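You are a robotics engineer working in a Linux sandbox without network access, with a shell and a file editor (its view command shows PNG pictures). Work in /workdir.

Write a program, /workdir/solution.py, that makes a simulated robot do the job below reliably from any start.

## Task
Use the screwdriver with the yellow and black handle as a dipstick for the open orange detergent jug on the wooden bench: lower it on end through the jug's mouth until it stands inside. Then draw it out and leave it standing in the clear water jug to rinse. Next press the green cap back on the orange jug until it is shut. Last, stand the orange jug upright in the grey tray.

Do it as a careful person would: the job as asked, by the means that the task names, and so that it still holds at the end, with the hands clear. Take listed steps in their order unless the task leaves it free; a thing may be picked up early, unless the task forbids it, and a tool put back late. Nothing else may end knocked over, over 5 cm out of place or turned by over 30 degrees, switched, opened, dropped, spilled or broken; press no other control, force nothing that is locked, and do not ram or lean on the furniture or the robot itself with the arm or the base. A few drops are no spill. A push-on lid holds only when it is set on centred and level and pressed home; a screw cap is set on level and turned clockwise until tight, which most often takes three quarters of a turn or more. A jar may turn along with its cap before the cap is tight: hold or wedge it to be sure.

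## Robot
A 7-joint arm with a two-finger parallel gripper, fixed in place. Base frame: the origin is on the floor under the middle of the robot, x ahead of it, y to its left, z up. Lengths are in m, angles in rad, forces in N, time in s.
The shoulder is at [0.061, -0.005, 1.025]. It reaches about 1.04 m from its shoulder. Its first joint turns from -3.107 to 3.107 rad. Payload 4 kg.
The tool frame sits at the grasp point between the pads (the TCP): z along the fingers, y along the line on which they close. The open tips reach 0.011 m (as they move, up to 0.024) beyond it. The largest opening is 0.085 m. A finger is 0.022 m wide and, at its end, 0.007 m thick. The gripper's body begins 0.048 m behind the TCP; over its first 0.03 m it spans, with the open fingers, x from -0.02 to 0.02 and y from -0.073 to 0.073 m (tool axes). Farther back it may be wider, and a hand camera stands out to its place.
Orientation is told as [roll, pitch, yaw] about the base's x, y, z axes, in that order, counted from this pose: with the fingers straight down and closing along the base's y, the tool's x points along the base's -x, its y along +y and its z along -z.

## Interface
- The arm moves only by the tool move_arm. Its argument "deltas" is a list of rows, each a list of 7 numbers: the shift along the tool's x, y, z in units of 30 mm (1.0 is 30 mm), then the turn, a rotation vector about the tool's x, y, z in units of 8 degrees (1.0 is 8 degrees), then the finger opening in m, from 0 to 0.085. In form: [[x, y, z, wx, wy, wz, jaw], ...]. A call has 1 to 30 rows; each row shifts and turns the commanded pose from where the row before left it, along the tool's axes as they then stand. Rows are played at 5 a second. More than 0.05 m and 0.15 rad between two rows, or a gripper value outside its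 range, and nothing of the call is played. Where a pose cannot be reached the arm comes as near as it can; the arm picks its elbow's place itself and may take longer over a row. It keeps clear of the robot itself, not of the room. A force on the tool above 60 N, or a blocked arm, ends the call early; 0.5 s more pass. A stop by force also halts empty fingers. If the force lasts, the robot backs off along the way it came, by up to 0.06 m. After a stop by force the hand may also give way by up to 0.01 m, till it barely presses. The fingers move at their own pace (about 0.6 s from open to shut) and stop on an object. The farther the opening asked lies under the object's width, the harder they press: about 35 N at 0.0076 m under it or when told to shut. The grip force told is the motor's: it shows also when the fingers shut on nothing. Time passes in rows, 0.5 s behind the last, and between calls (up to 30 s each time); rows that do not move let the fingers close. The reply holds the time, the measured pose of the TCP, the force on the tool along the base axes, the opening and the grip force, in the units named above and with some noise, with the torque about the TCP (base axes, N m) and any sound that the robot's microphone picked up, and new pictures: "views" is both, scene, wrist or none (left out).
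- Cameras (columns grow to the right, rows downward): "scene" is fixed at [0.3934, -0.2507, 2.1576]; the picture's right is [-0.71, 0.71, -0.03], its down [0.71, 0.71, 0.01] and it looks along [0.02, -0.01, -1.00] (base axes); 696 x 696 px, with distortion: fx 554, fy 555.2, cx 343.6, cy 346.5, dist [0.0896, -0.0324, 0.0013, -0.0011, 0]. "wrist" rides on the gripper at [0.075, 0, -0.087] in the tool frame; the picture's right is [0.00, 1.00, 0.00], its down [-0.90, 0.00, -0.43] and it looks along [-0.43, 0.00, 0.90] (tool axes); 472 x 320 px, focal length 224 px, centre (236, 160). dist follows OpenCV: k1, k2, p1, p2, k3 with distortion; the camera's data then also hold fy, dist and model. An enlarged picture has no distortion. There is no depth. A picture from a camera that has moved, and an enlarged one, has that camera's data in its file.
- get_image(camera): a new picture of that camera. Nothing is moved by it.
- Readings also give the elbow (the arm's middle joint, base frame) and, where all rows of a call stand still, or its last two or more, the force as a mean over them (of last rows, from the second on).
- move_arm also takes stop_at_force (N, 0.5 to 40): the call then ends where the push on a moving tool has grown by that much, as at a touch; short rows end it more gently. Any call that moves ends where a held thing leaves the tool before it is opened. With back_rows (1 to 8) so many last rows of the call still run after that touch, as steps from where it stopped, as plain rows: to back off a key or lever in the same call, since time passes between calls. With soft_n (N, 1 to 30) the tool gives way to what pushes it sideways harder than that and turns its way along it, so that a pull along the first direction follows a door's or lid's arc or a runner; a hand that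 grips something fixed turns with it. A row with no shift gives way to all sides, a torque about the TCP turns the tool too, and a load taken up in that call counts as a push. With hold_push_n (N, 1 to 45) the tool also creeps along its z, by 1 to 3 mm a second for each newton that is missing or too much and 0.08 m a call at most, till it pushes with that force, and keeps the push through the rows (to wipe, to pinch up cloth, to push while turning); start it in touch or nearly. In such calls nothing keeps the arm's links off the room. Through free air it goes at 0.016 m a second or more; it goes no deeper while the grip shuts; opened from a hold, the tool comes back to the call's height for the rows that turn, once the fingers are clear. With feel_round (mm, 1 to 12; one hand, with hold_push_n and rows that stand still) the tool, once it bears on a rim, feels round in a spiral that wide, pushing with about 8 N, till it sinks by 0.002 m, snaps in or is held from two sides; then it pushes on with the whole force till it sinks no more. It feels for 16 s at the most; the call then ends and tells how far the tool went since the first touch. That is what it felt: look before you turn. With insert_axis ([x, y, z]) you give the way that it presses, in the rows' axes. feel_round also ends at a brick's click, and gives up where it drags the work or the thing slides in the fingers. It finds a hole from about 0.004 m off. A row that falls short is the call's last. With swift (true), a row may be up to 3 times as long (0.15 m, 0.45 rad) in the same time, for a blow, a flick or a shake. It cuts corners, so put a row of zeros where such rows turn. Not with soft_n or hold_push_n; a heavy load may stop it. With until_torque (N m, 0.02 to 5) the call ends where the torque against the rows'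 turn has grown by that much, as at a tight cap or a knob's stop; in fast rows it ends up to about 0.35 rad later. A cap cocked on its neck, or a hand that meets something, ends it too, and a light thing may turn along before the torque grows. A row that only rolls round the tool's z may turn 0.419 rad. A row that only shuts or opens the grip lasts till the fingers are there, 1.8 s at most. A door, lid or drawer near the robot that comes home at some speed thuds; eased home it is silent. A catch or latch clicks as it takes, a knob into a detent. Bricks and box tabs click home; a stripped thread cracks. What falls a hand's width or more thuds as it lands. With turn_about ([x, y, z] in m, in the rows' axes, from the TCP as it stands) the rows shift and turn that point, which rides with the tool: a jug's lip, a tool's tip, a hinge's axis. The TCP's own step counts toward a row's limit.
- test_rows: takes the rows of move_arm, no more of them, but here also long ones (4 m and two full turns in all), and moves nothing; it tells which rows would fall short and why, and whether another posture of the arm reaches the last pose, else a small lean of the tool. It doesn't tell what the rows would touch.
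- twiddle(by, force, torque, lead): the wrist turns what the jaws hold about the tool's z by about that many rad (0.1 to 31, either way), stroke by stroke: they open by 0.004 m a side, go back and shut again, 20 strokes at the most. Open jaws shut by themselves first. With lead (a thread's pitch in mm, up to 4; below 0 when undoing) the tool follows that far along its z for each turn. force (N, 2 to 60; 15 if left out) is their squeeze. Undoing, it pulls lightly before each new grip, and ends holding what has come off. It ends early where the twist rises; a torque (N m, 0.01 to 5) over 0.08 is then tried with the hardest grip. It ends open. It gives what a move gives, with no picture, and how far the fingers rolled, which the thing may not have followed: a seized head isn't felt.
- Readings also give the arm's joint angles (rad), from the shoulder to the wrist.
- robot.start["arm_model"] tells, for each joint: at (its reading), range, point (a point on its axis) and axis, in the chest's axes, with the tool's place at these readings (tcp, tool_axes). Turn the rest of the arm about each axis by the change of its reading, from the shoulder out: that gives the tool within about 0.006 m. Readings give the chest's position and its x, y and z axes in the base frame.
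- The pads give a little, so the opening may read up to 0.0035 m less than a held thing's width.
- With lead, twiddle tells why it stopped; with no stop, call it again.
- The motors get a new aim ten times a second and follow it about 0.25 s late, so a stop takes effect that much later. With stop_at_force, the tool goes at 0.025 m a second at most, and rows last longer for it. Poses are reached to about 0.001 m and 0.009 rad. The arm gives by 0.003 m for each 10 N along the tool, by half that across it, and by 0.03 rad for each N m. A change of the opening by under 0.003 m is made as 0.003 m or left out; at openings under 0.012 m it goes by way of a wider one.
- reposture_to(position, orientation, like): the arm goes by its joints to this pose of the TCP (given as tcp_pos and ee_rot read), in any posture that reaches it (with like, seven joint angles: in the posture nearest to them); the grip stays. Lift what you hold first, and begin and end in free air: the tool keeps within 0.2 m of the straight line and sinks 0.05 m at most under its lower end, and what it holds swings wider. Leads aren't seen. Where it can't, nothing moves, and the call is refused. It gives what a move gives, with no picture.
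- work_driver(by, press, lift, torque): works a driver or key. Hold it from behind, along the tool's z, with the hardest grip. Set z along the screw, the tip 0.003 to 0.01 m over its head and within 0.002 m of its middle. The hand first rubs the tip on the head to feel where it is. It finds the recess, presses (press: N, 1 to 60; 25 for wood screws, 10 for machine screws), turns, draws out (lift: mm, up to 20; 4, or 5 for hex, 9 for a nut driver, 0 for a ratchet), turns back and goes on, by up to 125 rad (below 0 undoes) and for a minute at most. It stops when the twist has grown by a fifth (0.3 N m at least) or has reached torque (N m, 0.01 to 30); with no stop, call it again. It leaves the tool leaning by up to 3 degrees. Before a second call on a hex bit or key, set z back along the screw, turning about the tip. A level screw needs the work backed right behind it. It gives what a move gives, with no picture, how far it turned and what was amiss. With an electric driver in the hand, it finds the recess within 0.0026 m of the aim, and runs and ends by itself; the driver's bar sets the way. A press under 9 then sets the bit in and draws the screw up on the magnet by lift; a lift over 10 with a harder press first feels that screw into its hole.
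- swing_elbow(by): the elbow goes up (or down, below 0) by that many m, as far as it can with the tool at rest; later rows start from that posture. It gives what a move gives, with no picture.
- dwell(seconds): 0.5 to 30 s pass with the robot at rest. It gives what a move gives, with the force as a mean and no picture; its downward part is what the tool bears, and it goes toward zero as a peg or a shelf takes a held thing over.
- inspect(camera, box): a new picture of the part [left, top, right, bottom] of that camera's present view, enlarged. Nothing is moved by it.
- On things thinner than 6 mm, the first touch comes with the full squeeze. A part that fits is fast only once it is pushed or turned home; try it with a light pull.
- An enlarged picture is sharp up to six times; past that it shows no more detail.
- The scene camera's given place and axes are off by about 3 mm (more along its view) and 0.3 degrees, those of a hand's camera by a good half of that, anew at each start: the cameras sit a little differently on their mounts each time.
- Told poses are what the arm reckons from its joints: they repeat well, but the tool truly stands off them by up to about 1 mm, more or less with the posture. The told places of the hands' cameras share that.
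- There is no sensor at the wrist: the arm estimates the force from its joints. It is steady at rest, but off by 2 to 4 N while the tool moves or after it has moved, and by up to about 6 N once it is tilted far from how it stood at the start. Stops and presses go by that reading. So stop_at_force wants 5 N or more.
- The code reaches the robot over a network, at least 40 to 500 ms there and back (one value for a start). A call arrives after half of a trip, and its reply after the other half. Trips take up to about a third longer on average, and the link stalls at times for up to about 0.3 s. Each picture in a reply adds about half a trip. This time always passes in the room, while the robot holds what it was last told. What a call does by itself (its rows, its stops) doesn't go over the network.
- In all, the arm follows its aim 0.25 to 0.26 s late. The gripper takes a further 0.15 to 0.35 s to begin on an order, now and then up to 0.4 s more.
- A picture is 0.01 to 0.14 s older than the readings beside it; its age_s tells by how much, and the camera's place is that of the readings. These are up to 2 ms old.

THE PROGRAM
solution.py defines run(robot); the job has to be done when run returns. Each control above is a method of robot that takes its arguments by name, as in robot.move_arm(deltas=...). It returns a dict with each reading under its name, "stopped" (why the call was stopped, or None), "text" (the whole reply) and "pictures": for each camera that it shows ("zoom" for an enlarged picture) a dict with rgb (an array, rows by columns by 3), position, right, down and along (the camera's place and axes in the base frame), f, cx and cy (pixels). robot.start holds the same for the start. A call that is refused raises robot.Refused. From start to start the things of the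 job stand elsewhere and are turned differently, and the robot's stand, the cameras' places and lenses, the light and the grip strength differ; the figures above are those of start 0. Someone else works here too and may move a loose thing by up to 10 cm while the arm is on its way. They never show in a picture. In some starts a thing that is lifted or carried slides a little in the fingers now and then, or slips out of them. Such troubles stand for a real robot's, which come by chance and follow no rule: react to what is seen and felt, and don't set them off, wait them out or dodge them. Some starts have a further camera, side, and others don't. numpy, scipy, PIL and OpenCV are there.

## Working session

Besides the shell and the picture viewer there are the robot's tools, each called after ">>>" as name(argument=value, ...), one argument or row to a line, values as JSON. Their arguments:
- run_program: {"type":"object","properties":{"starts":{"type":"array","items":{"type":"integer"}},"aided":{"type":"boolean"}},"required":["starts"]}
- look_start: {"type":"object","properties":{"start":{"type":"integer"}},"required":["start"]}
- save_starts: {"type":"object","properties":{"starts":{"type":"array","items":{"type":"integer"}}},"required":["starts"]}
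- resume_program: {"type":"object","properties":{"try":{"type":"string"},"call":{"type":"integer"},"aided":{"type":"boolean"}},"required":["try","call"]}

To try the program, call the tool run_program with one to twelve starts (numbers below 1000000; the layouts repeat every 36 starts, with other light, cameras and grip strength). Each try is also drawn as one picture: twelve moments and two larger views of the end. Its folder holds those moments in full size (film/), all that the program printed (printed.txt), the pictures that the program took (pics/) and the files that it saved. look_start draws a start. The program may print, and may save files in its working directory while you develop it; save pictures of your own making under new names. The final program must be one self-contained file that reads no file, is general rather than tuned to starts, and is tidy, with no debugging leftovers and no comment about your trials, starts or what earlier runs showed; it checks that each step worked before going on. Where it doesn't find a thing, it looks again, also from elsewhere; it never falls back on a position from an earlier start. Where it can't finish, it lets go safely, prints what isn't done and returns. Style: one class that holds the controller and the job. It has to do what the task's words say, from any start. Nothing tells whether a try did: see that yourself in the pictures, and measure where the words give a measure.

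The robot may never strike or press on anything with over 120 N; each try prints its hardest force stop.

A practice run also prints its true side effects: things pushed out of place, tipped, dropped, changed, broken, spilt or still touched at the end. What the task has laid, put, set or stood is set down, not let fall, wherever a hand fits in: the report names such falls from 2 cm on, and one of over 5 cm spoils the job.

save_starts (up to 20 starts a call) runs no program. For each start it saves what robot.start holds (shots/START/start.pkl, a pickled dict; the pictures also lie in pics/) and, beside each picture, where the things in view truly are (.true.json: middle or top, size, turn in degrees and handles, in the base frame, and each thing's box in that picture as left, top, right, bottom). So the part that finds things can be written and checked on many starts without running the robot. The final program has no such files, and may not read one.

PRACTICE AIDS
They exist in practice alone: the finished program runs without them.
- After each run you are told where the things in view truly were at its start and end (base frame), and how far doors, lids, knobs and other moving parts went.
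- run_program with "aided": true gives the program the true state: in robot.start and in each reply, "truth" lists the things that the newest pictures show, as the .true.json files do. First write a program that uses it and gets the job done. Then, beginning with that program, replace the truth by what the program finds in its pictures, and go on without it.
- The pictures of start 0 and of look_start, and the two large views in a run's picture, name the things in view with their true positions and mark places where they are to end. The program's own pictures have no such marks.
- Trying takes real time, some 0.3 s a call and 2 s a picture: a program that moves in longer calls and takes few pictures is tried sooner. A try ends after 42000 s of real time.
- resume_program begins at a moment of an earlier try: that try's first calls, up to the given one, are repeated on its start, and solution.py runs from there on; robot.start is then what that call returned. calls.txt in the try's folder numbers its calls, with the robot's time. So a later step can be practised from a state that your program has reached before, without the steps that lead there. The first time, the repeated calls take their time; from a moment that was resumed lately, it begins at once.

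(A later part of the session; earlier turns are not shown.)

```bash
cd /workdir; cp dev/sol.py dev/sol_v3.py; python dev/sum.py 022 | sed 's/stopped in row/r/; s/: the held thing left the tool//' | cut -c1-400; awk 'length>100' dev/sol.py | wc -l
```

```text
022_start34 17 sag 0.00 q3 1.9 > -0.1 | grip 40.0 | reloc | below 0.93 | below 0.98 | capz 13 | 223 snap@press_cap F28.2 | 282 sag 0.02 q3 1.6 > 0.1
022_start48 grip 24.1 | reloc | below 0.94 | below 0.95 | capz 13 | 212 snap@press_cap F14.8
022_start49 grip 31.7 | reloc | below 0.91 | below 0.96 | capz 13 | 250 snap@press_cap F21.4
022_start50 17 sag 0.00 q3 1.9 > 0.0 | grip 29.5 | reloc | below 0.97 | below 0.98 | capz 12 | 248 snap@press_cap F20.1 | 306 sag 0.01 q3 1.8 > 0.1
022_start51 grip 37.9 | below 0.93 | 85 P8 NOT tray | below 0.98 | capz 12 | 202 snap@press_cap F18.9 | 263 sag 0.03 q3 1.7 > 0.1 | 264 P28 err orange jug [19 12 -3]
022_start52 grip 24.9 | reloc | reloc | below 0.75 | 158 P15 err water jug [ -5 -10   0] | below 0.97 | capz 13 | 241 snap@press_cap F27.5 | 271 STOP r 11 | 273 T: the cap and the orange jug slipped from the fingers | 291 P31 MOVED orange jug [-32 -18 -41] | 291 P31 MOVED cap [-29 -18 -43] | 356 sag 0.03 q3 1.7 > 0.1 | 359 P38 err orange jug [18  6 -3]
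022_start53 grip 20.5 | below 0.85 | below 0.96 | capz 11 | 186 snap@press_cap F23.9 | 245 sag 0.02 q3 1.6 > 0.1
022_start54 32 P4 NOT tray | 32 P4 MOVED screwdriver [ 29 -23   0] | 32 P4 err screwdriver [62 59  0] | 43 P5 MOVED screwdriver [-63 -58   0] | grip 33.3 | reloc | below 0.78 | below 0.89 | capz 13 | 241 snap@press_cap F16.1 | 314 sag 0.04 q3 1.5 > 0.1
022_start55 32 P4 MOVED screwdriver [ 31 -24   0] | 32 P4 err screwdriver [68 57  0] | 43 P5 MOVED screwdriver [-70 -55   0] | grip 40.5 | reloc | 77 P8 NOT tray | below 0.85 | below 0.96 | capz 12 | 216 snap@press_cap F22.2 | 244 P29 NOT tray
022_start56 28 P4 MOVED screwdriver [ -1 -51   0] | 28 P4 err screwdriver [-62 -66   0] | 41 P5 MOVED screwdriver [63 67  0] | grip 42.7 | below 0.85 | below 0.92 | 162 STOP r 6 | 164 T: the cap slipped from the fingers | 187 P21 MOVED cap [ -2  32 -46] | capz 14 | 245 snap@press_cap F17.4
17
```

```bash
cd /workdir; wc -l dev/sol.py; sed -n 1,420p dev/sol.py
```

```text
1262 dev/sol.py
"""Dip the screwdriver in the detergent jug, rinse it, shut the jug and stand it in the tray.

Things are found with the wrist camera: each has a model of coloured convex parts, which is
fitted to the pictures. Moves are planned with a model of the hand made of balls.

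A pose is (x, y, z, heading, tilt). For the tool, the heading is that of its camera side, and a
tilt swings the fingers from straight down toward it. For a thing, the heading is that of its x
axis, and a tilt raises that axis.
"""
import contextlib
import itertools
import re

import cv2
import numpy as np
from scipy.spatial.transform import Rotation

UP = np.array([0, 0, 1.0])
RISE = np.array([0, 0, 1.0, 0, 0])


def heading(angle):
    return np.stack([np.cos(angle), np.sin(angle), np.zeros_like(angle)], -1)


def wrap(angle):
    return (angle + np.pi) % (2 * np.pi) - np.pi


def tool_axes(pose):
    """The tool's x, y and z as columns, for one pose or an array of poses."""
    level, tilt = heading(pose[..., 3]), pose[..., 4:5]
    return np.stack([level * np.cos(tilt) + UP * np.sin(tilt), heading(pose[..., 3] - np.pi / 2),
                     level * np.sin(tilt) - UP * np.cos(tilt)], -1)


def thing_axes(pose):
    return tool_axes(pose) * (1, -1, -1)


def place(pose, points):
    """Where points of a thing's model lie in the base frame."""
    return pose[:3] + np.asarray(points) @ thing_axes(pose).T


def middle_of(name, pose):
    return place(pose, np.mean(BULK[name], 0)[:3])


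def bearing(point):
    return np.arctan2(point[..., 1] - SHOULDER[1], point[..., 0] - SHOULDER[0])


def apart(a, b):
    return np.linalg.norm(a[..., :2] - b[..., :2], axis=-1)


def span(a, b):
    """The length of the way between two poses, with their turns counted in."""
    return np.linalg.norm((b - a)[..., :3], axis=-1) + 0.2 * np.linalg.norm((b - a)[..., 3:], axis=-1)


def crowding(room):
    """The cost of having little room round the arm."""
    return np.where(room > 0.004, 30 * np.maximum(0.035 - room, 0), np.inf)


def hold_on(tool, pose):
    return np.r_[(pose - tool)[:3] @ tool_axes(tool), wrap((pose - tool)[3:])]


def carried(tool, hold):
    return tool + np.r_[tool_axes(tool) @ hold[:3], hold[3:]]


def tool_for(pose, hold):
    """The tool's pose that brings what it holds so to this pose, with the wrist least wound."""
    tool = pose - hold * (0, 0, 0, 1, 1)
    tool[..., :3] -= tool_axes(tool) @ hold[:3]
    tool[..., 3] = bearing(tool) + wrap(tool[..., 3] - bearing(tool))
    tool[..., 4] = wrap(tool[..., 4])
    return tool


def on_end(pose):
    """Whether a thing's x axis is upright: a standing screwdriver, or a cap on its side."""
    return abs(np.sin(pose[4])) > 0.8


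def facing(pose, azimuth):
    """The same pose of a round thing, told with this heading."""
    return np.r_[pose[:3], azimuth, pose[4] * np.copysign(1, np.cos(pose[3] - azimuth))]


def squared(pose, tool):
    """A lying screwdriver's pose once the pads have turned it square to them."""
    turn = wrap(2 * (tool[3] - pose[3])) / 2
    offset = Rotation.from_rotvec(turn * UP).apply((pose - tool)[:3])
    return np.r_[tool[:3] + offset, pose[3] + turn, pose[4]]


def rested(name, pose):
    """The nearest pose in which a thing rests on the bench."""
    tilt = np.pi / 2 * np.round(pose[4] / (np.pi / 2)) if name == CAP else 0
    height = PATCH[name][3] + CAP_RADIUS * abs(np.sin(tilt)) + CAP_HEIGHT * (np.cos(tilt) < -0.5)
    return np.r_[pose[:2], TOP + height, pose[3], tilt]


def drawn_back(tool):
    return tool - np.r_[0.08 * tool_axes(tool)[:, 2], 0, 0]


def lathe(*profile, axis=2, square=0.0):
    """Corners of a round (or squarish) solid with these pairs of height and radius."""
    a = np.linspace(0, 2 * np.pi, 24, endpoint=False)
    ring = heading(a) * (1 + square * np.sin(2 * a[:, None]) ** 2)
    return np.roll(np.vstack([ring * r + UP * h for h, r in profile]), axis - 2, 1)


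def block(xs, ys, zs=(0,)):
    return np.array(list(itertools.product(xs, ys, zs)), float)


def bars(radius, *corners):
    """The pieces of a handle that runs through these (x, z) corners."""
    knob = radius * np.vstack([np.eye(3), -np.eye(3)])
    return [np.vstack([knob + (x, 0, z) for x, z in pair]) for pair in zip(corners, corners[1:])]


# The robot. A hold is a pose relative to the tool: a place in its axes, then two angles added.
SHOULDER = np.array([0.06, 0, 1.025])
UPPER_ARM, FOREARM, HAND = 0.421, 0.314, 0.3095
OPEN, AJAR = 0.085, 0.065
LOOK_DOWN = 0.45  # the tilt at which the camera looks straight down
CAMERA = np.array([0.075, 0, -0.087, 0, 0])
FINGERTIP = np.array([-0.009, 0, 0.024, 0, 0])  # the lower edge of the shut, tilted fingers
HAND_BALLS = [(0, 0, -0.075, 0.03), (0, 0, -0.1, 0.04), (0, 0, -0.14, 0.042), (0, 0, -0.18, 0.042),
              (0, 0, -0.22, 0.042), (0, 0, -0.26, 0.048), (0, 0, -0.31, 0.065),
              (-0.035, 0, -0.105, 0.03), (0.083, 0, -0.1, 0.025), (0.055, 0, -0.115, 0.015),
              (0.062, 0.025, -0.15, 0.028), (0.062, -0.025, -0.15, 0.028)]
# The left finger's outline in the picture, at openings of 0.085 m and 0.033 m.
FINGER_OUTLINE = np.array([
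    [(0, 275), (25, 260), (60, 262), (88, 243), (118, 206), (142, 190), (154, 192), (159, 218),
     (132, 283), (131, 320), (0, 320)],
    [(0, 318), (112, 232), (150, 234), (166, 215), (178, 188), (195, 182), (203, 186), (204, 215),
     (196, 262), (193, 320), (0, 320)]], float)

# The work place. The bench's own frame sits at the middle of its front edge, x toward the wall.
TOP = 0.88
BENCH_SIDE = np.array([0.32, -0.32, TOP, -np.pi / 4, 0])  # where the first look for it goes
FURNITURE = np.array([  # boxes as x, y and z ranges in that frame
    (0, 0.5, -0.52, 0.52, -1, 0),  # bench
    (0.293, 0.5, -0.3, 0.35, 0, 0.035), (0.273, 0.5, 0.05, 0.4, 0, 0.07),  # tools at its back
    (0.363, 0.5, 0.01, 0.51, 0.165, 0.46),  # cabinet
    (0.393, 0.5, -0.52, -0.01, 0.12, 0.39), (0.233, 0.5, -0.6, 0.6, 0.7, 1.4),  # shelves
    (0.498, 2, -2, 2, -1, 2), (-2, 2, -2, -0.57, -1, 2), (-2, 2, 0.575, 2, -1, 2)])  # walls, rack
SURVEYS = [[(0, 0.27, 0.5), (0, 0, 0.5), (0, -0.27, 0.5)],  # camera places in that frame
           [(0.12, -0.33, 0.44), (0.12, -0.11, 0.44), (0.12, 0.11, 0.44), (0.12, 0.33, 0.44)]]

# The things. Jugs have their handle along x. The screwdriver's origin is in its yellow butt.
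JUG, WATER, CAP, TRAY, DRIVER = 'orange jug', 'water jug', 'cap', 'tray', 'screwdriver'
BUTT, BENCH = 'butt', 'bench'
THINGS = (JUG, TRAY, WATER, CAP, DRIVER)
FLOOR = 0.004  # thickness of the jugs' and the tray's bottoms
RIM = {JUG: 0.165, WATER: 0.15}
LEAN = {JUG: np.radians(7.5), WATER: np.radians(18)}  # of the screwdriver when it rests on the rim
TIP_OFFSET = 0.014  # from the jug's axis to the tip of the leaning screwdriver
SEAT = 0.152  # height of the cap's foot when it sits on the neck
CAP_RADIUS, CAP_HEIGHT, CAP_GRIP = 0.036, 0.038, 0.024
TURNING = (0.97, 0.97 - np.pi / 2)  # tilts of the tool between which it gives the cap a quarter turn
# The cap's way onto the neck: its foot's height over the rim, its lead and its tilt.
CAPPING = [(0.03, 0, 0), (0.024, -0.015, 0.42), (0.002, -0.015, 0.42), (0.002, 0.001, 0.42),
           (0.001, 0.005, 0.2), (-0.005, 0.007, 0), (-0.006, 0.004, 0), (SEAT - RIM[JUG], 0.004, 0)]
COLLAR, LENGTH = 0.095, 0.211  # from the screwdriver's origin to its collar and its tip
BUTT_HOLD = np.array([0.0227, 0, 0.0024, 0, np.radians(25)])
WIDTH, OPENING = {DRIVER: 0.0335, CAP: 0.072}, {DRIVER: AJAR, CAP: OPEN}

COLOURS = {'none': 0, 'blank': 0, 'orange': 1, 'yellow': 2, 'black': 0.7, 'steel': 0.5, 'green': 1,
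           'blue': 3, 'water': 1, 'grey': 1, 'wood': 1, 'other': 1}  # with their weights in a fit
CODE = {colour: i for i, colour in enumerate(COLOURS)}
WEIGHTS = np.array(list(COLOURS.values()), np.float32)
YELLOW_BUTT = lathe((0.005, 0.005), (0.002, 0.0105), (-0.004, 0.016), (-0.014, 0.0175),
                    axis=0, square=0.06) * (1, 1, 0.93)
PARTS = {
    JUG: [('orange', lathe((0, 0.045), (0.006, 0.048), (0.115, 0.048), (0.147, 0.03))),
          ('orange', lathe((0.147, 0.0295), (0.165, 0.0295))), ('blank', lathe((0.165, 0.028)))]
    + [('orange', bar) for bar in bars(0.0065, (0.045, 0.11), (0.085, 0.103), (0.085, 0.04),
                                       (0.045, 0.03))],
    WATER: [('water', lathe((0.07, 0.051), (0.077, 0.053)))]
    + [('blue', bar) for bar in bars(0.006, (0.06, 0.131), (0.094, 0.13), (0.093, 0.037),
                                     (0.056, 0.036))],
    CAP: [('green', lathe((0, CAP_RADIUS), (CAP_HEIGHT, 0.034)))],
    TRAY: [('grey', block((-0.09, 0.09), (-0.06, 0.06), (0, 0.03)))],
    DRIVER: [('yellow', YELLOW_BUTT),
             ('black', lathe((-0.015, 0.0175), (-0.04, 0.0177), (-0.076, 0.0098),
                             axis=0, square=0.06) * (1, 1, 0.93)),
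             ('yellow', lathe((-0.077, 0.0114), (-0.097, 0.0114), (-0.101, 0.009), axis=0)),
             ('steel', lathe((-0.101, 0.003), (-0.207, 0.003), axis=0))],
    BUTT: [('yellow', YELLOW_BUTT)],
    BENCH: [('wood', block((0, 0.33), (-0.52, 0.52))), ('other', block((-0.06, 0), (-0.52, 0.52)))]
    + [('other', block((0, 0.33), (0.52 * s, 0.56 * s))) for s in (-1, 1)]}
# How a thing is first spotted: the colour, height and radius of a patch, and its origin's height.
PATCH = {JUG: ('orange', 0.09, 0.035, 0), WATER: ('water', 0.07, 0.03, 0),
         CAP: ('green', 0.025, 0.02, 0), TRAY: ('grey', 0.015, 0.04, 0),
         DRIVER: ('yellow', 0.016, 0.008, 0.0155), BUTT: ('yellow', 0.205, 0.008, 0.209)}
# The colour that must end at a thing's outline, and how much it counts where it doesn't.
HALO = {JUG: ('orange', 1), WATER: ('blue', 1), CAP: ('green', 1), TRAY: ('grey', 2),
        DRIVER: ('black', 1), BUTT: ('yellow', 1)}
BULK = {  # balls that stand for a thing in planning
    JUG: [(0, 0, 0.05, 0.05), (0, 0, 0.105, 0.049), (0, 0, 0.142, 0.034), (0.075, 0, 0.105, 0.02)],
    WATER: [(0, 0, 0.105, 0.05), (0.082, 0, 0.128, 0.02)]
    + [(*(0.042 * heading(a))[:2], 0.137, 0.02) for a in np.arange(12) * np.pi / 6],
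    CAP: [(0, 0, 0.019, 0.038)],
    TRAY: [(x, y, 0.012, 0.036) for x in (-0.06, -0.02, 0.02, 0.06) for y in (-0.03, 0.03)],
    DRIVER: [(-x, 0, 0, 0.019 if x < 0.1 else 0.008) for x in np.linspace(0.005, 0.205, 9)]}
GOOD_MATCH, SURE_MATCH = 0.35, {JUG: 0.5, WATER: 0.85}
REACH = {JUG: 0.2, WATER: 0.2, TRAY: 0.2}  # how far from its last place a thing is looked for
SLIDE, TURN, LIFT = 0.008 * np.eye(5)[:2], 0.12 * np.eye(5)[3:4], 0.004 * np.eye(5)[2:3]
MARGIN = 0.022  # kept round the arm on its way
ATTEMPTS = 16


class DetergentJob:
    """The controller and the job. A step that goes wrong raises RuntimeError and is tried again."""

    def __init__(self, robot):
        self.robot = robot
        self.reading = robot.start
        self.jaw = OPEN
        roll = robot.start['joint angles'][6]
        self.pose = np.array([0, 0, 0, bearing(np.array(robot.start['tcp_pos'])) + roll, 0])
        self.rebase()
        self.random = np.random.default_rng(0)
        self.bench = BENCH_SIDE
        self.wood = None  # the bench's colour, against which all others are judged
        self.mount = np.zeros(3)  # correction of the camera's place, in the tool's axes
        self.things = {}  # poses at which things last rested
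        self.held = {}  # holds of what is carried
        self.skew = 0.0  # the held screwdriver's angle toward the tool's y
        self.level = False  # whether the load has to stay level and low
        self.dipped = self.rinsing = self.shut = self.stowed = False

    # ---- The job ----

    def run(self):
        troubles = []
        for _ in range(ATTEMPTS):
            try:
                self.get_clear()
                if troubles[-3:] == 3 * troubles[-1:]:
                    self.let_go_below()
                elif troubles[-2:] == 2 * troubles[-1:] or self.level:
                    self.put_down()  # another hold may do better
                self.survey()
                if not self.steps_left():
                    return
                for step, _ in self.steps_left():
                    step()
            except (RuntimeError, self.robot.Refused) as trouble:
                print(f'Trouble: {trouble}')
                troubles.append(str(trouble))
                if troubles[-5:] == 5 * troubles[-1:]:
                    break
        self.give_up()

    def steps_left(self):
        steps = [(self.dipped, self.dip, 'standing the screwdriver in the orange jug'),
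                 (self.rinsing, self.rinse, 'standing the screwdriver in the water jug'),
                 (self.shut, self.shut_jug, 'pressing the cap shut'),
                 (self.stowed, self.stow_jug, 'standing the orange jug in the tray')]
        return [(step, text) for done, step, text in steps if not done]

    def dip(self):
        self.stand_driver_in(JUG)
        self.dipped = True

    def rinse(self):
        self.stand_driver_in(WATER)
        self.rinsing = True

    def shut_jug(self):
        if not self.cap_is_seated():
            if CAP not in self.held:
                self.take_cap()
            self.set_cap_on()
        self.press_cap()

    def stow_jug(self):
        self.look_down_at(TRAY)
        self.look_aslant_at(JUG)
        _, grasp = self.approach(CAP, self.plan_jug_grasp)
        if not self.cap_is_on():
            raise RuntimeError('the jug is not seen under its cap')
        self.things[JUG][:2] = self.things[CAP][:2]
        self.lower(grasp)
        self.take(CAP, JUG, level=True)
        self.move(self.pose + 0.04 * RISE, step=0.006)
        self.set_down(self.carry_to_tray(), OPEN)
        self.move(self.pose + 0.06 * RISE)
        self.stowed = True

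    def get_clear(self):
        """Rises from wherever a step ended."""
        self.rebase()
        heights = np.arange(0, 0.25, 0.03)
        room = self.clearance(self.pose + np.outer(heights, RISE))
        if room[0] < 0.02:
            self.feel(self.pose + heights[np.argmax(np.minimum(room, 0.025))] * RISE, 15)
        if not self.held:
            self.grip(OPEN)

    def give_up(self):
        for step in (self.get_clear, self.put_down, self.let_go_below):
            try:
                step()
            except (RuntimeError, self.robot.Refused) as trouble:
                print(f'Trouble: {trouble}')
        for _, text in self.steps_left():
            print(f'Not done: {text}')

    # ---- The screwdriver ----

    def take_driver(self):
        jug = self.driver_stands_in()
        if jug:
            self.draw_driver_from(jug)
        else:
            self.pick_up(DRIVER, self.plan_lying_grasp)
            self.move(self.pose + 0.04 * RISE, step=0.012)
        self.fit_held(self.look())

    def draw_driver_from(self, jug):
        self.grip(AJAR)
        _, grasp = self.approach(DRIVER, lambda: self.plan_standing_grasp(jug))
        self.lower(grasp)
        pose = self.things[DRIVER]
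        lean = (np.pi / 2 - pose[4]) * np.cos(pose[3] - grasp[3])
        self.things[DRIVER] = np.r_[pose[:3], grasp[3], np.pi / 2 - lean]
        self.take(DRIVER)
        self.lower(self.upright_in(jug, grasp[3], 0.025), 10)
        self.lower(self.upright_in(jug, grasp[3], RIM[jug] + 0.025), 10)

    def plan_lying_grasp(self):
        """A grasp by the butt or, where there is no room for it, a move to where there is."""
        pose = self.things[DRIVER]
        grasp = tool_for(pose, BUTT_HOLD)
        room = self.sweep([grasp + 0.06 * RISE, grasp], skip=[DRIVER]).min()
        if room >= 0.015:
            return [grasp + 0.06 * RISE, grasp]
        moves = [(4 + crowding(room), [grasp])]
        spots = self.spots_for(DRIVER, 0)
        later = self.room_to_stand(tool_for(spots, BUTT_HOLD), {DRIVER: BUTT_HOLD})
        spots, later = (each[np.argsort(-later)[:600]] for each in (spots, later))
        worth = crowding(later - 0.008) + 5 * np.maximum(0.1 - self.on_bench(spots[:, :3])[:, 0], 0)
        for skew, turn, tilt, depth in itertools.product((0, 0.5, -0.5), (0, np.pi),
                                                         (0, 0.2, -0.2, 0.45, 0.7), (0.044, 0.03)):
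            grasp = tool_for(np.r_[place(pose, (-depth, 0, 0)), pose[3] + turn + skew, tilt],
                             np.array([0, 0, 0.011, 0, 0]))
            room = self.sweep([grasp + 0.06 * RISE, grasp], skip=[DRIVER]).min()
            cost = 4 * abs(skew) + 0.3 * abs(tilt) - 2 * depth + crowding(room + 0.004)
            if cost < min(each for each, _ in moves):
                hold = hold_on(grasp, squared(pose, grasp))
                more, goal = self.best_shift(DRIVER, grasp, hold, spots, worth)
                moves.append((cost + more, [grasp, goal]))
        cost, path = min(moves, key=lambda move: move[0])
        if np.isinf(cost):
            raise RuntimeError('no room to take the screwdriver')
        return [path[0] + 0.06 * RISE, *path]

    def plan_standing_grasp(self, jug):
        pose = self.things[DRIVER]
        paths, costs = [], []
        for azimuth in np.r_[self.headings(pose), self.pose[3]]:
            lean = (np.pi / 2 - pose[4]) * heading(pose[3] - azimuth)
            grasp = tool_for(np.r_[pose[:3], azimuth, np.pi / 2 - lean[0]], BUTT_HOLD)
            paths.append([drawn_back(grasp), grasp, grasp + (RIM[jug] + 0.025) * RISE])
            costs.append(5 * abs(lean[1]) + span(self.pose, paths[-1][0]))
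        return self.choose(paths, costs, skip=[DRIVER, jug])[:2]

    def upright_in(self, jug, azimuth, height, lean=0.0, offset=0.0):
        """The tool's pose that has the screwdriver's tip at this height in the jug."""
        tip = self.things[jug][:3] + height * UP - offset * heading(azimuth)
        butt = tip + LENGTH * (np.cos(lean) * UP + np.sin(lean) * heading(azimuth))
        butt += self.skew * (LENGTH - max(RIM[jug] - height, 0)) * heading(azimuth + np.pi / 2)
        return tool_for(np.r_[butt, azimuth, np.pi / 2 - lean], self.held[DRIVER])

    def plan_insertion(self, jug):
        paths, costs = [], []
        for azimuth in self.headings(self.things[jug]):
            rest = self.upright_in(jug, azimuth, FLOOR, LEAN[jug], TIP_OFFSET)
            paths.append([self.upright_in(jug, azimuth, RIM[jug] + 0.025),
                          self.upright_in(jug, azimuth, 0.09), rest, drawn_back(rest)])
            aside = abs(azimuth - bearing(self.things[jug]))
            costs.append(0.5 * abs(aside - 0.5) + 0.1 * abs(azimuth - self.pose[3]))
        return self.choose(paths, costs, skip=[jug], low=True)

    def stand_driver_in(self, jug):
        if DRIVER not in self.held:
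            self.take_driver()
        for again in range(4):
            before = self.things[jug]
            self.look_aslant_at(jug)
            above = self.plan_insertion(jug)[0]
            self.travel(above)
            view = self.look()
            self.fit_held(view)
            if self.is_below(view, jug) or again and apart(before, self.things[jug]) < 0.012:
                break
        else:
            raise RuntimeError(f'the {jug} is not under the screwdriver')
        self.settle(self.upright_in(jug, above[3], RIM[jug] + 0.025))
        self.lower(self.upright_in(jug, above[3], 0.09), 6)
        rest = self.upright_in(jug, above[3], FLOOR, LEAN[jug], TIP_OFFSET)
        self.lower(rest + 0.02 * RISE, 6)
        self.set_down(rest, AJAR)
        self.move(drawn_back(self.pose), step=0.015)
        self.observe(DRIVER)
        if self.driver_stands_in() != jug:
            raise RuntimeError(f'the screwdriver does not stand in the {jug}')
```

```bash
cd /workdir; sed -n 421,850p dev/sol.py
```

```text
    def driver_stands_in(self):
        pose = self.things[DRIVER]
        if DRIVER not in self.held and on_end(pose):
            return min((JUG, WATER), key=lambda jug: apart(pose, self.things[jug]))

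    # ---- The cap ----

    def plan_cap_grasp(self):
        if self.things[CAP][4]:
            return self.plan_cap_turn()
        paths, costs = [], []
        for azimuth, tilt in itertools.product(self.headings(self.things[CAP]), (LOOK_DOWN, 0.6)):
            grasp = np.r_[self.things[CAP][:3] + CAP_GRIP * UP, azimuth, tilt]
            paths.append([grasp + 0.06 * RISE, grasp])
            costs.append(0.3 * abs(azimuth - bearing(grasp)) + tilt)
        return self.choose(paths, costs, skip=[CAP, JUG] if self.cap_is_up() else [CAP], low=True)

    def plan_cap_turn(self):
        """A quarter turn toward upright for a fallen cap, or a move to where that has room."""
        pose = self.things[CAP]
        middle = place(pose, (0, 0, CAP_GRIP if on_end(pose) else CAP_HEIGHT - CAP_GRIP))

        def turn_by(grasp):
            turn = sum(TURNING) - 2 * grasp[4]
            return turn * (abs(turn) > 1.5 and np.cos(facing(pose, grasp[3])[4] + turn) > -0.5)

        azimuths = pose[3] + np.arange(0, 6.2, np.pi if on_end(pose) else np.pi / 12)
        grasps = [tool_for(np.r_[middle, azimuth, tilt], np.zeros(5))
                  for azimuth, tilt in itertools.product(azimuths, (*TURNING, -0.3, 0, 0.3, 0.6))]
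        above, grasp = self.choose([[grasp + 0.06 * RISE, grasp] for grasp in grasps],
                                   [span(self.pose, grasp) - 2 * abs(turn_by(grasp)) for grasp in grasps],
                                   skip=[CAP], low=True)
        pose = facing(pose, grasp[3])
        hold, tilt = hold_on(grasp, pose), pose[4] + turn_by(grasp)
        spots, later = self.spots_for(CAP, tilt), 0
        if np.cos(tilt) < 0.5:  # the next quarter turn needs room, too
            level = tool_for(spots, hold) * (1, 1, 1, 1, 0)
            regrasps = [tool_for(level + (0, 0, 0, back, each), np.zeros(5))
                        for back, each in zip((0, np.pi), TURNING[::1 if np.sin(tilt) > 0 else -1])]
            later = crowding(np.max([self.room_to_stand(each, {}, [CAP]) for each in regrasps], 0))
        cost, goal = self.best_shift(CAP, grasp, hold, spots, later)
        if np.isinf(cost):
            raise RuntimeError('no room to turn the cap')
        return [above, grasp, goal]

    def take_cap(self):
        self.pick_up(CAP, self.plan_cap_grasp)
        if self.things[CAP][2] < TOP + SEAT / 2:  # its known height shows the camera's error
            self.fit_held(self.look())
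            error = carried(self.pose, self.held[CAP])[2] - TOP
            self.mount -= error * tool_axes(self.pose)[2]
        self.move(self.pose + 0.04 * RISE, step=0.012)

    def cap_over_neck(self, azimuth, height, ahead=0.0, tilt=0.0):
        foot = self.things[JUG][:3] + (RIM[JUG] + height) * UP + ahead * heading(azimuth)
        return tool_for(np.r_[foot, azimuth, tilt], self.held[CAP])

    def plan_capping(self):
        paths, costs = [], []
        for azimuth in self.headings(self.things[JUG]):
            path = [self.cap_over_neck(azimuth, *stage) for stage in CAPPING]
            paths.append([self.cap_over_neck(azimuth, 0.04, -0.105), *path])
            costs.append(0.3 * abs(azimuth - bearing(path[0])) + 1.5 * self.hazard(paths[-1][0]))
        return self.choose(paths, costs, skip=[JUG], low=True)

    def set_cap_on(self):
        """Hooks the tilted cap's low edge over the neck, which centres it, and levels it."""
        azimuth = self.approach(JUG, self.plan_capping)[0][3]
        self.move(self.cap_over_neck(azimuth, *CAPPING[0]), step=0.02)
        self.fit_held(self.look())
        tilted, *hooking, seated = (self.cap_over_neck(azimuth, *stage) for stage in CAPPING[1:])
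        self.settle(tilted)
        self.move(*hooking, step=0.008, stop_at_force=8)
        if self.feel(seated - 0.012 * RISE, 6, step=0.002):
            raise RuntimeError('the cap did not meet the neck')
        if self.pose[2] > seated[2] + 0.009:
            raise RuntimeError('the cap is caught on the rim')
        self.release(OPEN)
        self.move(self.pose + 0.06 * RISE, step=0.015)
        self.observe(CAP)
        if not self.cap_is_seated():
            raise RuntimeError('the cap does not sit on the neck')

    def plan_press(self):
        top = self.things[CAP][:3] + CAP_HEIGHT * UP
        paths, costs = [], []
        for azimuth, tilt in itertools.product(self.headings(top), (LOOK_DOWN, 0.6)):
            touch = tool_for(np.r_[top, azimuth, tilt], FINGERTIP)
            paths.append([touch + 0.04 * RISE, touch])
            costs.append(span(self.pose, touch) + tilt)
        return self.choose(paths, costs, skip=[CAP, JUG])

    def press_cap(self):
        """Presses the middle of the cap with the shut fingers, ever harder, until it snaps."""
        above, touch = self.approach(CAP, self.plan_press)
        self.grip(0)
        if self.feel(touch - 0.012 * RISE, 6, step=0.003):
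            raise RuntimeError('the fingers did not meet the cap')
        for _ in range(18):
            if self.shut or self.reading['ft_force'][2] > 48:
                break
            self.move(self.pose - 0.0025 * RISE)
        self.shut = True  # put to the proof when the jug is lifted by it
        self.move(above, step=0.015)
        self.grip(OPEN)
        self.observe(CAP)
        if not self.cap_is_on():
            raise RuntimeError('the cap did not stay on the neck')

    def cap_is_up(self):
        return CAP not in self.held and self.things[CAP][2] > TOP + SEAT / 2

    def cap_is_on(self):
        return self.cap_is_up() and apart(self.things[CAP], self.things[JUG]) < 0.03

    def cap_is_seated(self):
        return self.cap_is_on() and self.things[CAP][2] < self.things[JUG][2] + SEAT + 0.007

    # ---- The shut jug ----

    def place_in_tray(self, start, hold):
        """The tool's best pose for standing the jug in the tray, and how awkward that is."""
        tray = self.things[TRAY]
        end, askew = block((0, np.pi), np.radians([0, 20, -20, 35, -35]))[:, :2].T
        middles = tray[:3] + FLOOR * UP - 0.015 * heading(tray[3] + end)
        goals = tool_for(np.c_[middles, tray[3] + end + askew, 0 * end], hold)
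        room = self.room_to_stand(goals, {JUG: hold}, [CAP, TRAY])
        backward = ((start - tray)[:3] * heading(goals[:, 3])).sum(1) / apart(start, tray)
        costs = (0.3 * np.abs(askew) + 0.3 * np.abs(goals[:, 3] - bearing(goals)) + span(start, goals)
                 + 0.5 * np.maximum(backward, 0) + crowding(room))
        return goals[np.argmin(costs)], costs.min()

    def plan_jug_grasp(self):
        jug = self.things[JUG]
        paths, costs = [], []
        for azimuth, tilt in itertools.product(self.headings(jug), (LOOK_DOWN, 0.6)):
            grasp = np.r_[self.things[CAP][:2], jug[2] + SEAT + CAP_GRIP, azimuth, tilt]
            paths.append([grasp + 0.06 * RISE, grasp])
            costs.append(self.place_in_tray(grasp, hold_on(grasp, jug))[1]
                         + tilt + 0.3 * abs(azimuth - bearing(jug)))
        return self.choose(paths, costs, skip=[CAP, JUG])

    def carry_to_tray(self):
        """Carries the jug just over the tray's rim, with a last look at the tray from aside."""
        for _ in range(4):
            tray = self.things[TRAY]
            goal, cost = self.place_in_tray(self.pose, self.held[JUG])
            if np.isinf(cost):
                raise RuntimeError('no room for the hand at the tray')
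            above = goal + 0.036 * RISE
            aside = above + (self.pose - above) * min(1, 0.16 / apart(self.pose, above))
            if self.clearance(aside[None], [TRAY]) > 0.02:
                self.travel(aside, [TRAY])
            view = self.look()
            self.check_jug_follows(view)
            self.update(view, TRAY)
            if apart(tray, self.things[TRAY]) < 0.012:
                self.travel(above, [TRAY])
                return goal
        raise RuntimeError('the tray does not stay in one place')

    def check_jug_follows(self, view):
        left, lifted = self.things[JUG], view['held'][JUG]
        views = self.unhidden([view], JUG, left)
        if (apart(left, lifted) > 0.06 and self.match(views, JUG, left) > GOOD_MATCH
                and self.score(views, JUG, left) > self.score(views, JUG, lifted)):
            del self.held[JUG]
            raise RuntimeError('the cap came off the jug')

    def jug_is_in_tray(self):
        tray = self.things[TRAY]
        along, across, _ = np.abs((self.things[CAP] - tray)[:3] @ thing_axes(tray))
        return along < 0.05 and across < 0.02

    # ---- Handling ----

    def headings(self, point):
        return bearing(point) + np.radians(np.arange(-90, 91, 15))

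    def approach(self, name, plan):
        """Goes to the start of a planned path and looks; plans anew while the thing has moved."""
        for _ in range(4):
            path, before = plan(), self.things[name]
            self.travel(path[0])
            self.observe(name)
            after = self.things[name]
            turn = (thing_axes(after) - thing_axes(before))[:, 0 if name == DRIVER else 2]
            if apart(before, after) < 0.012 and np.linalg.norm(turn) < 0.07:
                return [pose + (after - before) * (1, 1, 0, 0, 0) for pose in path]
        raise RuntimeError(f'the {name} does not stay in one place')

    def pick_up(self, name, plan):
        """Grips a thing, having first moved it wherever the plan ends with a place for it."""
        for _ in range(5):
            self.look_down_at(name)
            self.grip(OPENING[name])
            _, grasp, *spot = self.approach(name, plan)
            self.lower(grasp)
            self.take(name, level=bool(spot))
            if not spot:
                return
            self.move(grasp + 0.04 * RISE, step=0.01)
            self.travel(spot[0] + 0.04 * RISE)
            self.set_down(spot[0], OPENING[name])
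            self.move(self.pose + 0.06 * RISE)
        raise RuntimeError(f'the {name} does not come to lie as needed')

    def take(self, *names, level=False):
        opening = self.jaw
        if abs(self.grip(0) - WIDTH[names[0]]) > 0.006:
            self.grip(opening)
            raise RuntimeError(f'the fingers missed the {names[0]}')
        if CAP in names:
            self.things[CAP] = facing(self.things[CAP], self.pose[3])
        else:
            self.things[DRIVER] = squared(self.things[DRIVER], self.pose)
        self.held = {name: hold_on(self.pose, self.things[name]) for name in names}
        self.level, self.skew = level, 0.0

    def resting(self):
        return {name: pose for name, pose in self.things.items() if name not in self.held}

    def release(self, opening):
        self.things.update({name: carried(self.pose, hold) for name, hold in self.held.items()})
        self.held, self.level = {}, False
        self.grip(opening)

    def check_grip(self):
        left = 'left the tool' in (self.reading['stopped'] or '')
        if self.held and (left or self.reading['grip_width'] < 0.004):
            lost = ' and the '.join(self.held)
            self.release(OPEN)
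            raise RuntimeError(f'the {lost} slipped from the fingers')

    def set_down(self, goal, opening):
        """Lowers the load until it bears, near the goal's height, and lets go."""
        if self.feel(goal - 0.015 * RISE, 6, step=0.002):
            self.held.pop(JUG, None)  # if it was thought to hang on its cap, it doesn't
            raise RuntimeError('the load found nothing to stand on')
        if self.pose[2] > goal[2] + 0.018:
            raise RuntimeError('the load met something on its way down')
        self.release(opening)

    def spots_for(self, name, tilt):
        """Poses, drawn at random, in which a thing rests well on the bench with this tilt."""
        spots = self.random.uniform((0, -0.46, 0, 0, 0), (0.28, 0.46, 0, 2 * np.pi, 0), (12000, 5))
        spots[:, :3] = place(self.bench, spots[:, :3])
        spots[:, [2, 4]] = rested(name, tilt * np.eye(5)[4])[[2, 4]]
        bulk = np.array(BULK[name])
        inward = self.on_bench(spots[:, None, :3] + bulk[:, :3] @ thing_axes(spots).swapaxes(1, 2))
        return spots[(np.abs(inward[..., 0] - 0.15) + bulk[:, 3]).max(1) < 0.135]

    def best_shift(self, name, start, hold, spots, costs=0):
        """The cost and the tool's pose of the best of these spots; a low, straight way is liked."""
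        goals = tool_for(spots, hold)
        costs = 1 + costs + span(start, goals) + crowding(self.room_to_stand(goals, {name: hold}))
        for i in np.argsort(costs)[:60]:
            way = np.linspace(start, goals[i], 25) + 0.04 * RISE
            if self.clearance(way, [name], True, {name: hold}).min() > MARGIN:
                costs[i] -= 1
                break
        return costs.min(), goals[np.argmin(costs)]

    def room_to_stand(self, poses, held, skip=()):
        return np.minimum(*(self.clearance(poses + height * RISE, [*held, *skip], True, held)
                            for height in (0, 0.06)))

    def put_down(self):
        if self.held:
            name = JUG if JUG in self.held else next(iter(self.held))
            hold = self.held[name]
            spots = self.spots_for(name, carried(self.pose, hold)[4])
            cost, goal = self.best_shift(name, self.pose, hold, spots)
            if np.isinf(cost):
                raise RuntimeError(f'no room to put the {name} down')
            for pose in self.route(goal + 0.04 * RISE):
                self.lower(pose, 10)
            self.set_down(goal, OPEN)
            self.move(self.pose + 0.06 * RISE)

    def let_go_below(self):
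        if self.held and not self.feel(np.r_[self.pose[:2], TOP, self.pose[3:]], 6):
            self.release(OPEN)
            self.get_clear()

    # ---- Looking ----

    def survey(self):
        """Finds the bench and all things from high up, and checks what has been done so far."""
        views, found = [], {}
        for stations in SURVEYS:
            shots = []
            for point in place(self.bench, stations):
                self.travel(tool_for(np.r_[point, self.bench[3], 0.52], CAMERA))
                shots.append(self.shoot())
            if self.wood is None:
                self.wood = np.median(self.chroma(shots[1]['rgb'])[60:170, 100:380], (0, 1))
            views += [self.prepare(shot) for shot in shots]
            if not self.things:
                self.find_bench(views)
            found = {name: name in self.held or self.locate(views, name, REACH.get(name))
                     for name in THINGS}
            if found[DRIVER] and self.driver_stands_in():  # it hides much of that jug
                found[self.driver_stands_in()] = True
            if all(found.values()):
                self.rinsing &= self.driver_stands_in() == WATER
                self.shut &= self.cap_is_on()
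                self.stowed &= self.shut and self.jug_is_in_tray()
                return
        raise RuntimeError('not seen: ' + ', '.join(name for name in found if not found[name]))

    def find_bench(self, views):
        points = place(self.bench, block(np.arange(-0.09, 0.1, 0.03), (-0.05, 0, 0.05)))
        pose = self.best(views, BENCH, [np.r_[point, self.bench[3:]] for point in points])
        self.bench = self.refine(views, BENCH, pose, np.vstack([2 * SLIDE, TURN / 6]), 4)

    def look_at(self, name, height, backs):
        """Observes a thing with the camera at this height, and the first of these distances back."""
        middle = middle_of(name, self.things[name])
        paths, costs = [], []
        for azimuth, tilt, back in itertools.product(self.headings(middle), (0.45, 0.6, 0.3, 0.8), backs):
            point = np.r_[middle[:2], TOP + height] - back * heading(azimuth)
            pose = tool_for(np.r_[point, azimuth, tilt], CAMERA)
            paths.append([pose])
            costs.append(abs(tilt - LOOK_DOWN) + 0.3 * abs(azimuth - bearing(middle))
                         + 5 * abs(back - backs[0]) + self.hazard(pose))
        self.travel(self.choose(paths, costs)[0])
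        self.observe(name)

    def look_down_at(self, name):
        self.look_at(name, self.things[name][2] - TOP + 0.26, (0, 0.04, 0.08, 0.14))

    def look_aslant_at(self, jug):
        """Looks at a jug from where neither its cap nor a thing in the hand hides it."""
        self.look_at(jug, 0.41, (0.12, 0.15, 0.1, 0.18))

    def observe(self, name):
        view = self.look()
        self.fit_held(view)
        if not self.update(view, name):
            raise RuntimeError(f'the {name} is not seen where it was')

    def update(self, view, name):
        """Locates this thing anew, and any other that is plainly no longer where it was."""
        for other, pose in self.resting().items():
            views = self.unhidden([view], other, pose)
            if (other != name and not on_end(pose) and self.share_seen(views, other, pose) > 0.4
                    and self.match(views, other, pose) < GOOD_MATCH):
                self.locate([view], other, 0.16, least=0.6)
        return self.locate([view], name, 0.16)

    def locate(self, views, name, within=None, least=GOOD_MATCH):
        """Keeps the best fit of a thing, anywhere or this near to its last place, if it is good."""
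        fits = [self.fit(views, name, pose) for pose in self.search(views, name)]
        if name == DRIVER:
            fits += self.standing_fits(views)
        if name == CAP:
            fits += self.side_fits(views, [pose for _, pose in fits])
            fits += [self.fit(views, CAP, pose) for pose in self.search(views, CAP, SEAT)]
        if name == WATER and TRAY in self.things:  # the tray has the water's colour
            fits = [fit for fit in fits if apart(fit[1], self.things[TRAY]) > 0.08]
        last = self.things.get(name)
        if last is not None:
            fits = [fit for fit in fits if not within or apart(fit[1], last) < within]
            if on_end(last) == (name == CAP):
                merit, pose = self.fit(views, name, rested(name, last))
                fits.append((merit + 0.05, pose))
        merit, pose = max(fits, key=lambda fit: fit[0], default=(0, None))
        if merit > least:
            if DRIVER in self.things and self.driver_stands_in() == name:
                self.things[DRIVER][:2] += (pose - last)[:2]
            if name == CAP and pose[2] == TOP and self.looks_hollow(views, pose):
                pose = rested(CAP, pose + np.pi * np.eye(5)[4])
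            self.things[name] = pose
        return merit > least

    def fit(self, views, name, pose):
        """The best pose near this one, and its merit; little seen or oddly placed counts less."""
        views = self.unhidden(views, name, pose)
        if name != CAP or on_end(pose):
            sideways = np.r_[0.008 * heading(pose[3] + np.pi / 2), 0, 0]
            steps = np.vstack([SLIDE, TURN, TURN + sideways, TURN - sideways])
        else:
            steps = np.vstack([SLIDE, LIFT]) if pose[2] > TOP + SEAT / 2 else SLIDE
        pose = self.refine(views, name, pose, steps)
        inward = self.on_bench(middle_of(name, pose))[0]
        return (self.match(views, name, pose) * min(1, 3 * self.share_seen(views, name, pose))
                - 10 * max(0.015 - inward, inward - 0.31, 0)), pose

    def standing_fits(self, views):
        """The screwdriver standing in a jug: its lean follows from where the butt is."""
        jugs = [self.things[jug] for jug in (JUG, WATER) if jug in self.things]
        for pose in self.search(views, BUTT) if jugs else []:
            pose = self.refine(views, BUTT, pose, SLIDE)
            jug = min(jugs, key=lambda jug: apart(jug, pose))
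            if apart(jug, pose) < 0.1:
                x, y = (pose - jug)[:2]
                lean = np.arcsin((np.hypot(x, y) + TIP_OFFSET) / LENGTH)
                pose[2:] = TOP + FLOOR + LENGTH * np.cos(lean), np.arctan2(y, x), np.pi / 2 - lean
                pose = self.refine(views, BUTT, pose, SLIDE / 2)
                yield 2 * self.match(views, BUTT, pose) - 0.4, pose  # on the scale of whole fits

    def side_fits(self, views, poses):
        """The cap lying on its side at these places."""
        for x, y, *_ in poses:
            turned = [rested(CAP, np.r_[(x, y, 0) + CAP_HEIGHT / 2 * heading(a), a, np.pi / 2])
                      for a in np.arange(0, np.pi, 0.2)]
            merit, pose = self.fit(views, CAP, self.best(views, CAP, turned))
            yield merit - 0.1, pose

    def looks_hollow(self, views, pose):
        """Whether the cap shows the dark ring of its inside."""
        view = min(views, key=lambda view: apart(view['position'], pose))
        rings = np.arange(0.016, 0.0315, 0.001)[:, None, None] * heading(np.arange(0, 6.2, 0.2))
        at = self.project(view, pose[:3] + CAP_HEIGHT * UP + rings).astype(np.float32)
        light = np.log(cv2.remap(view['rgb'], at, None, cv2.INTER_LINEAR).mean(2) + 10)
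        return np.percentile(light[:3].mean(0) - light[8:].min(0), 25) > 0.14

    def search(self, views, name, raised=0):
        """Rough poses of a thing, from the patches of its colour anywhere on the bench."""
        colour, height, radius, origin = PATCH[name]
        xs, ys = np.arange(-0.04, 0.4, 0.005), np.arange(-0.52, 0.52, 0.005)
        grid = place(self.bench, block(xs, ys, [height + raised])).reshape(len(xs), len(ys), 3)
        votes = count = 0
        for view in views:
            at = self.project(view, grid).astype(np.float32)
            evidence = np.maximum(view['evidence'][..., CODE[colour]], 0)
            votes += cv2.remap(evidence, at, None, cv2.INTER_LINEAR)
            count += cv2.remap(view['seen'], at, None, cv2.INTER_NEAREST)
        votes = cv2.GaussianBlur(votes / np.maximum(count, 1), (0, 0), radius / 0.005,
```

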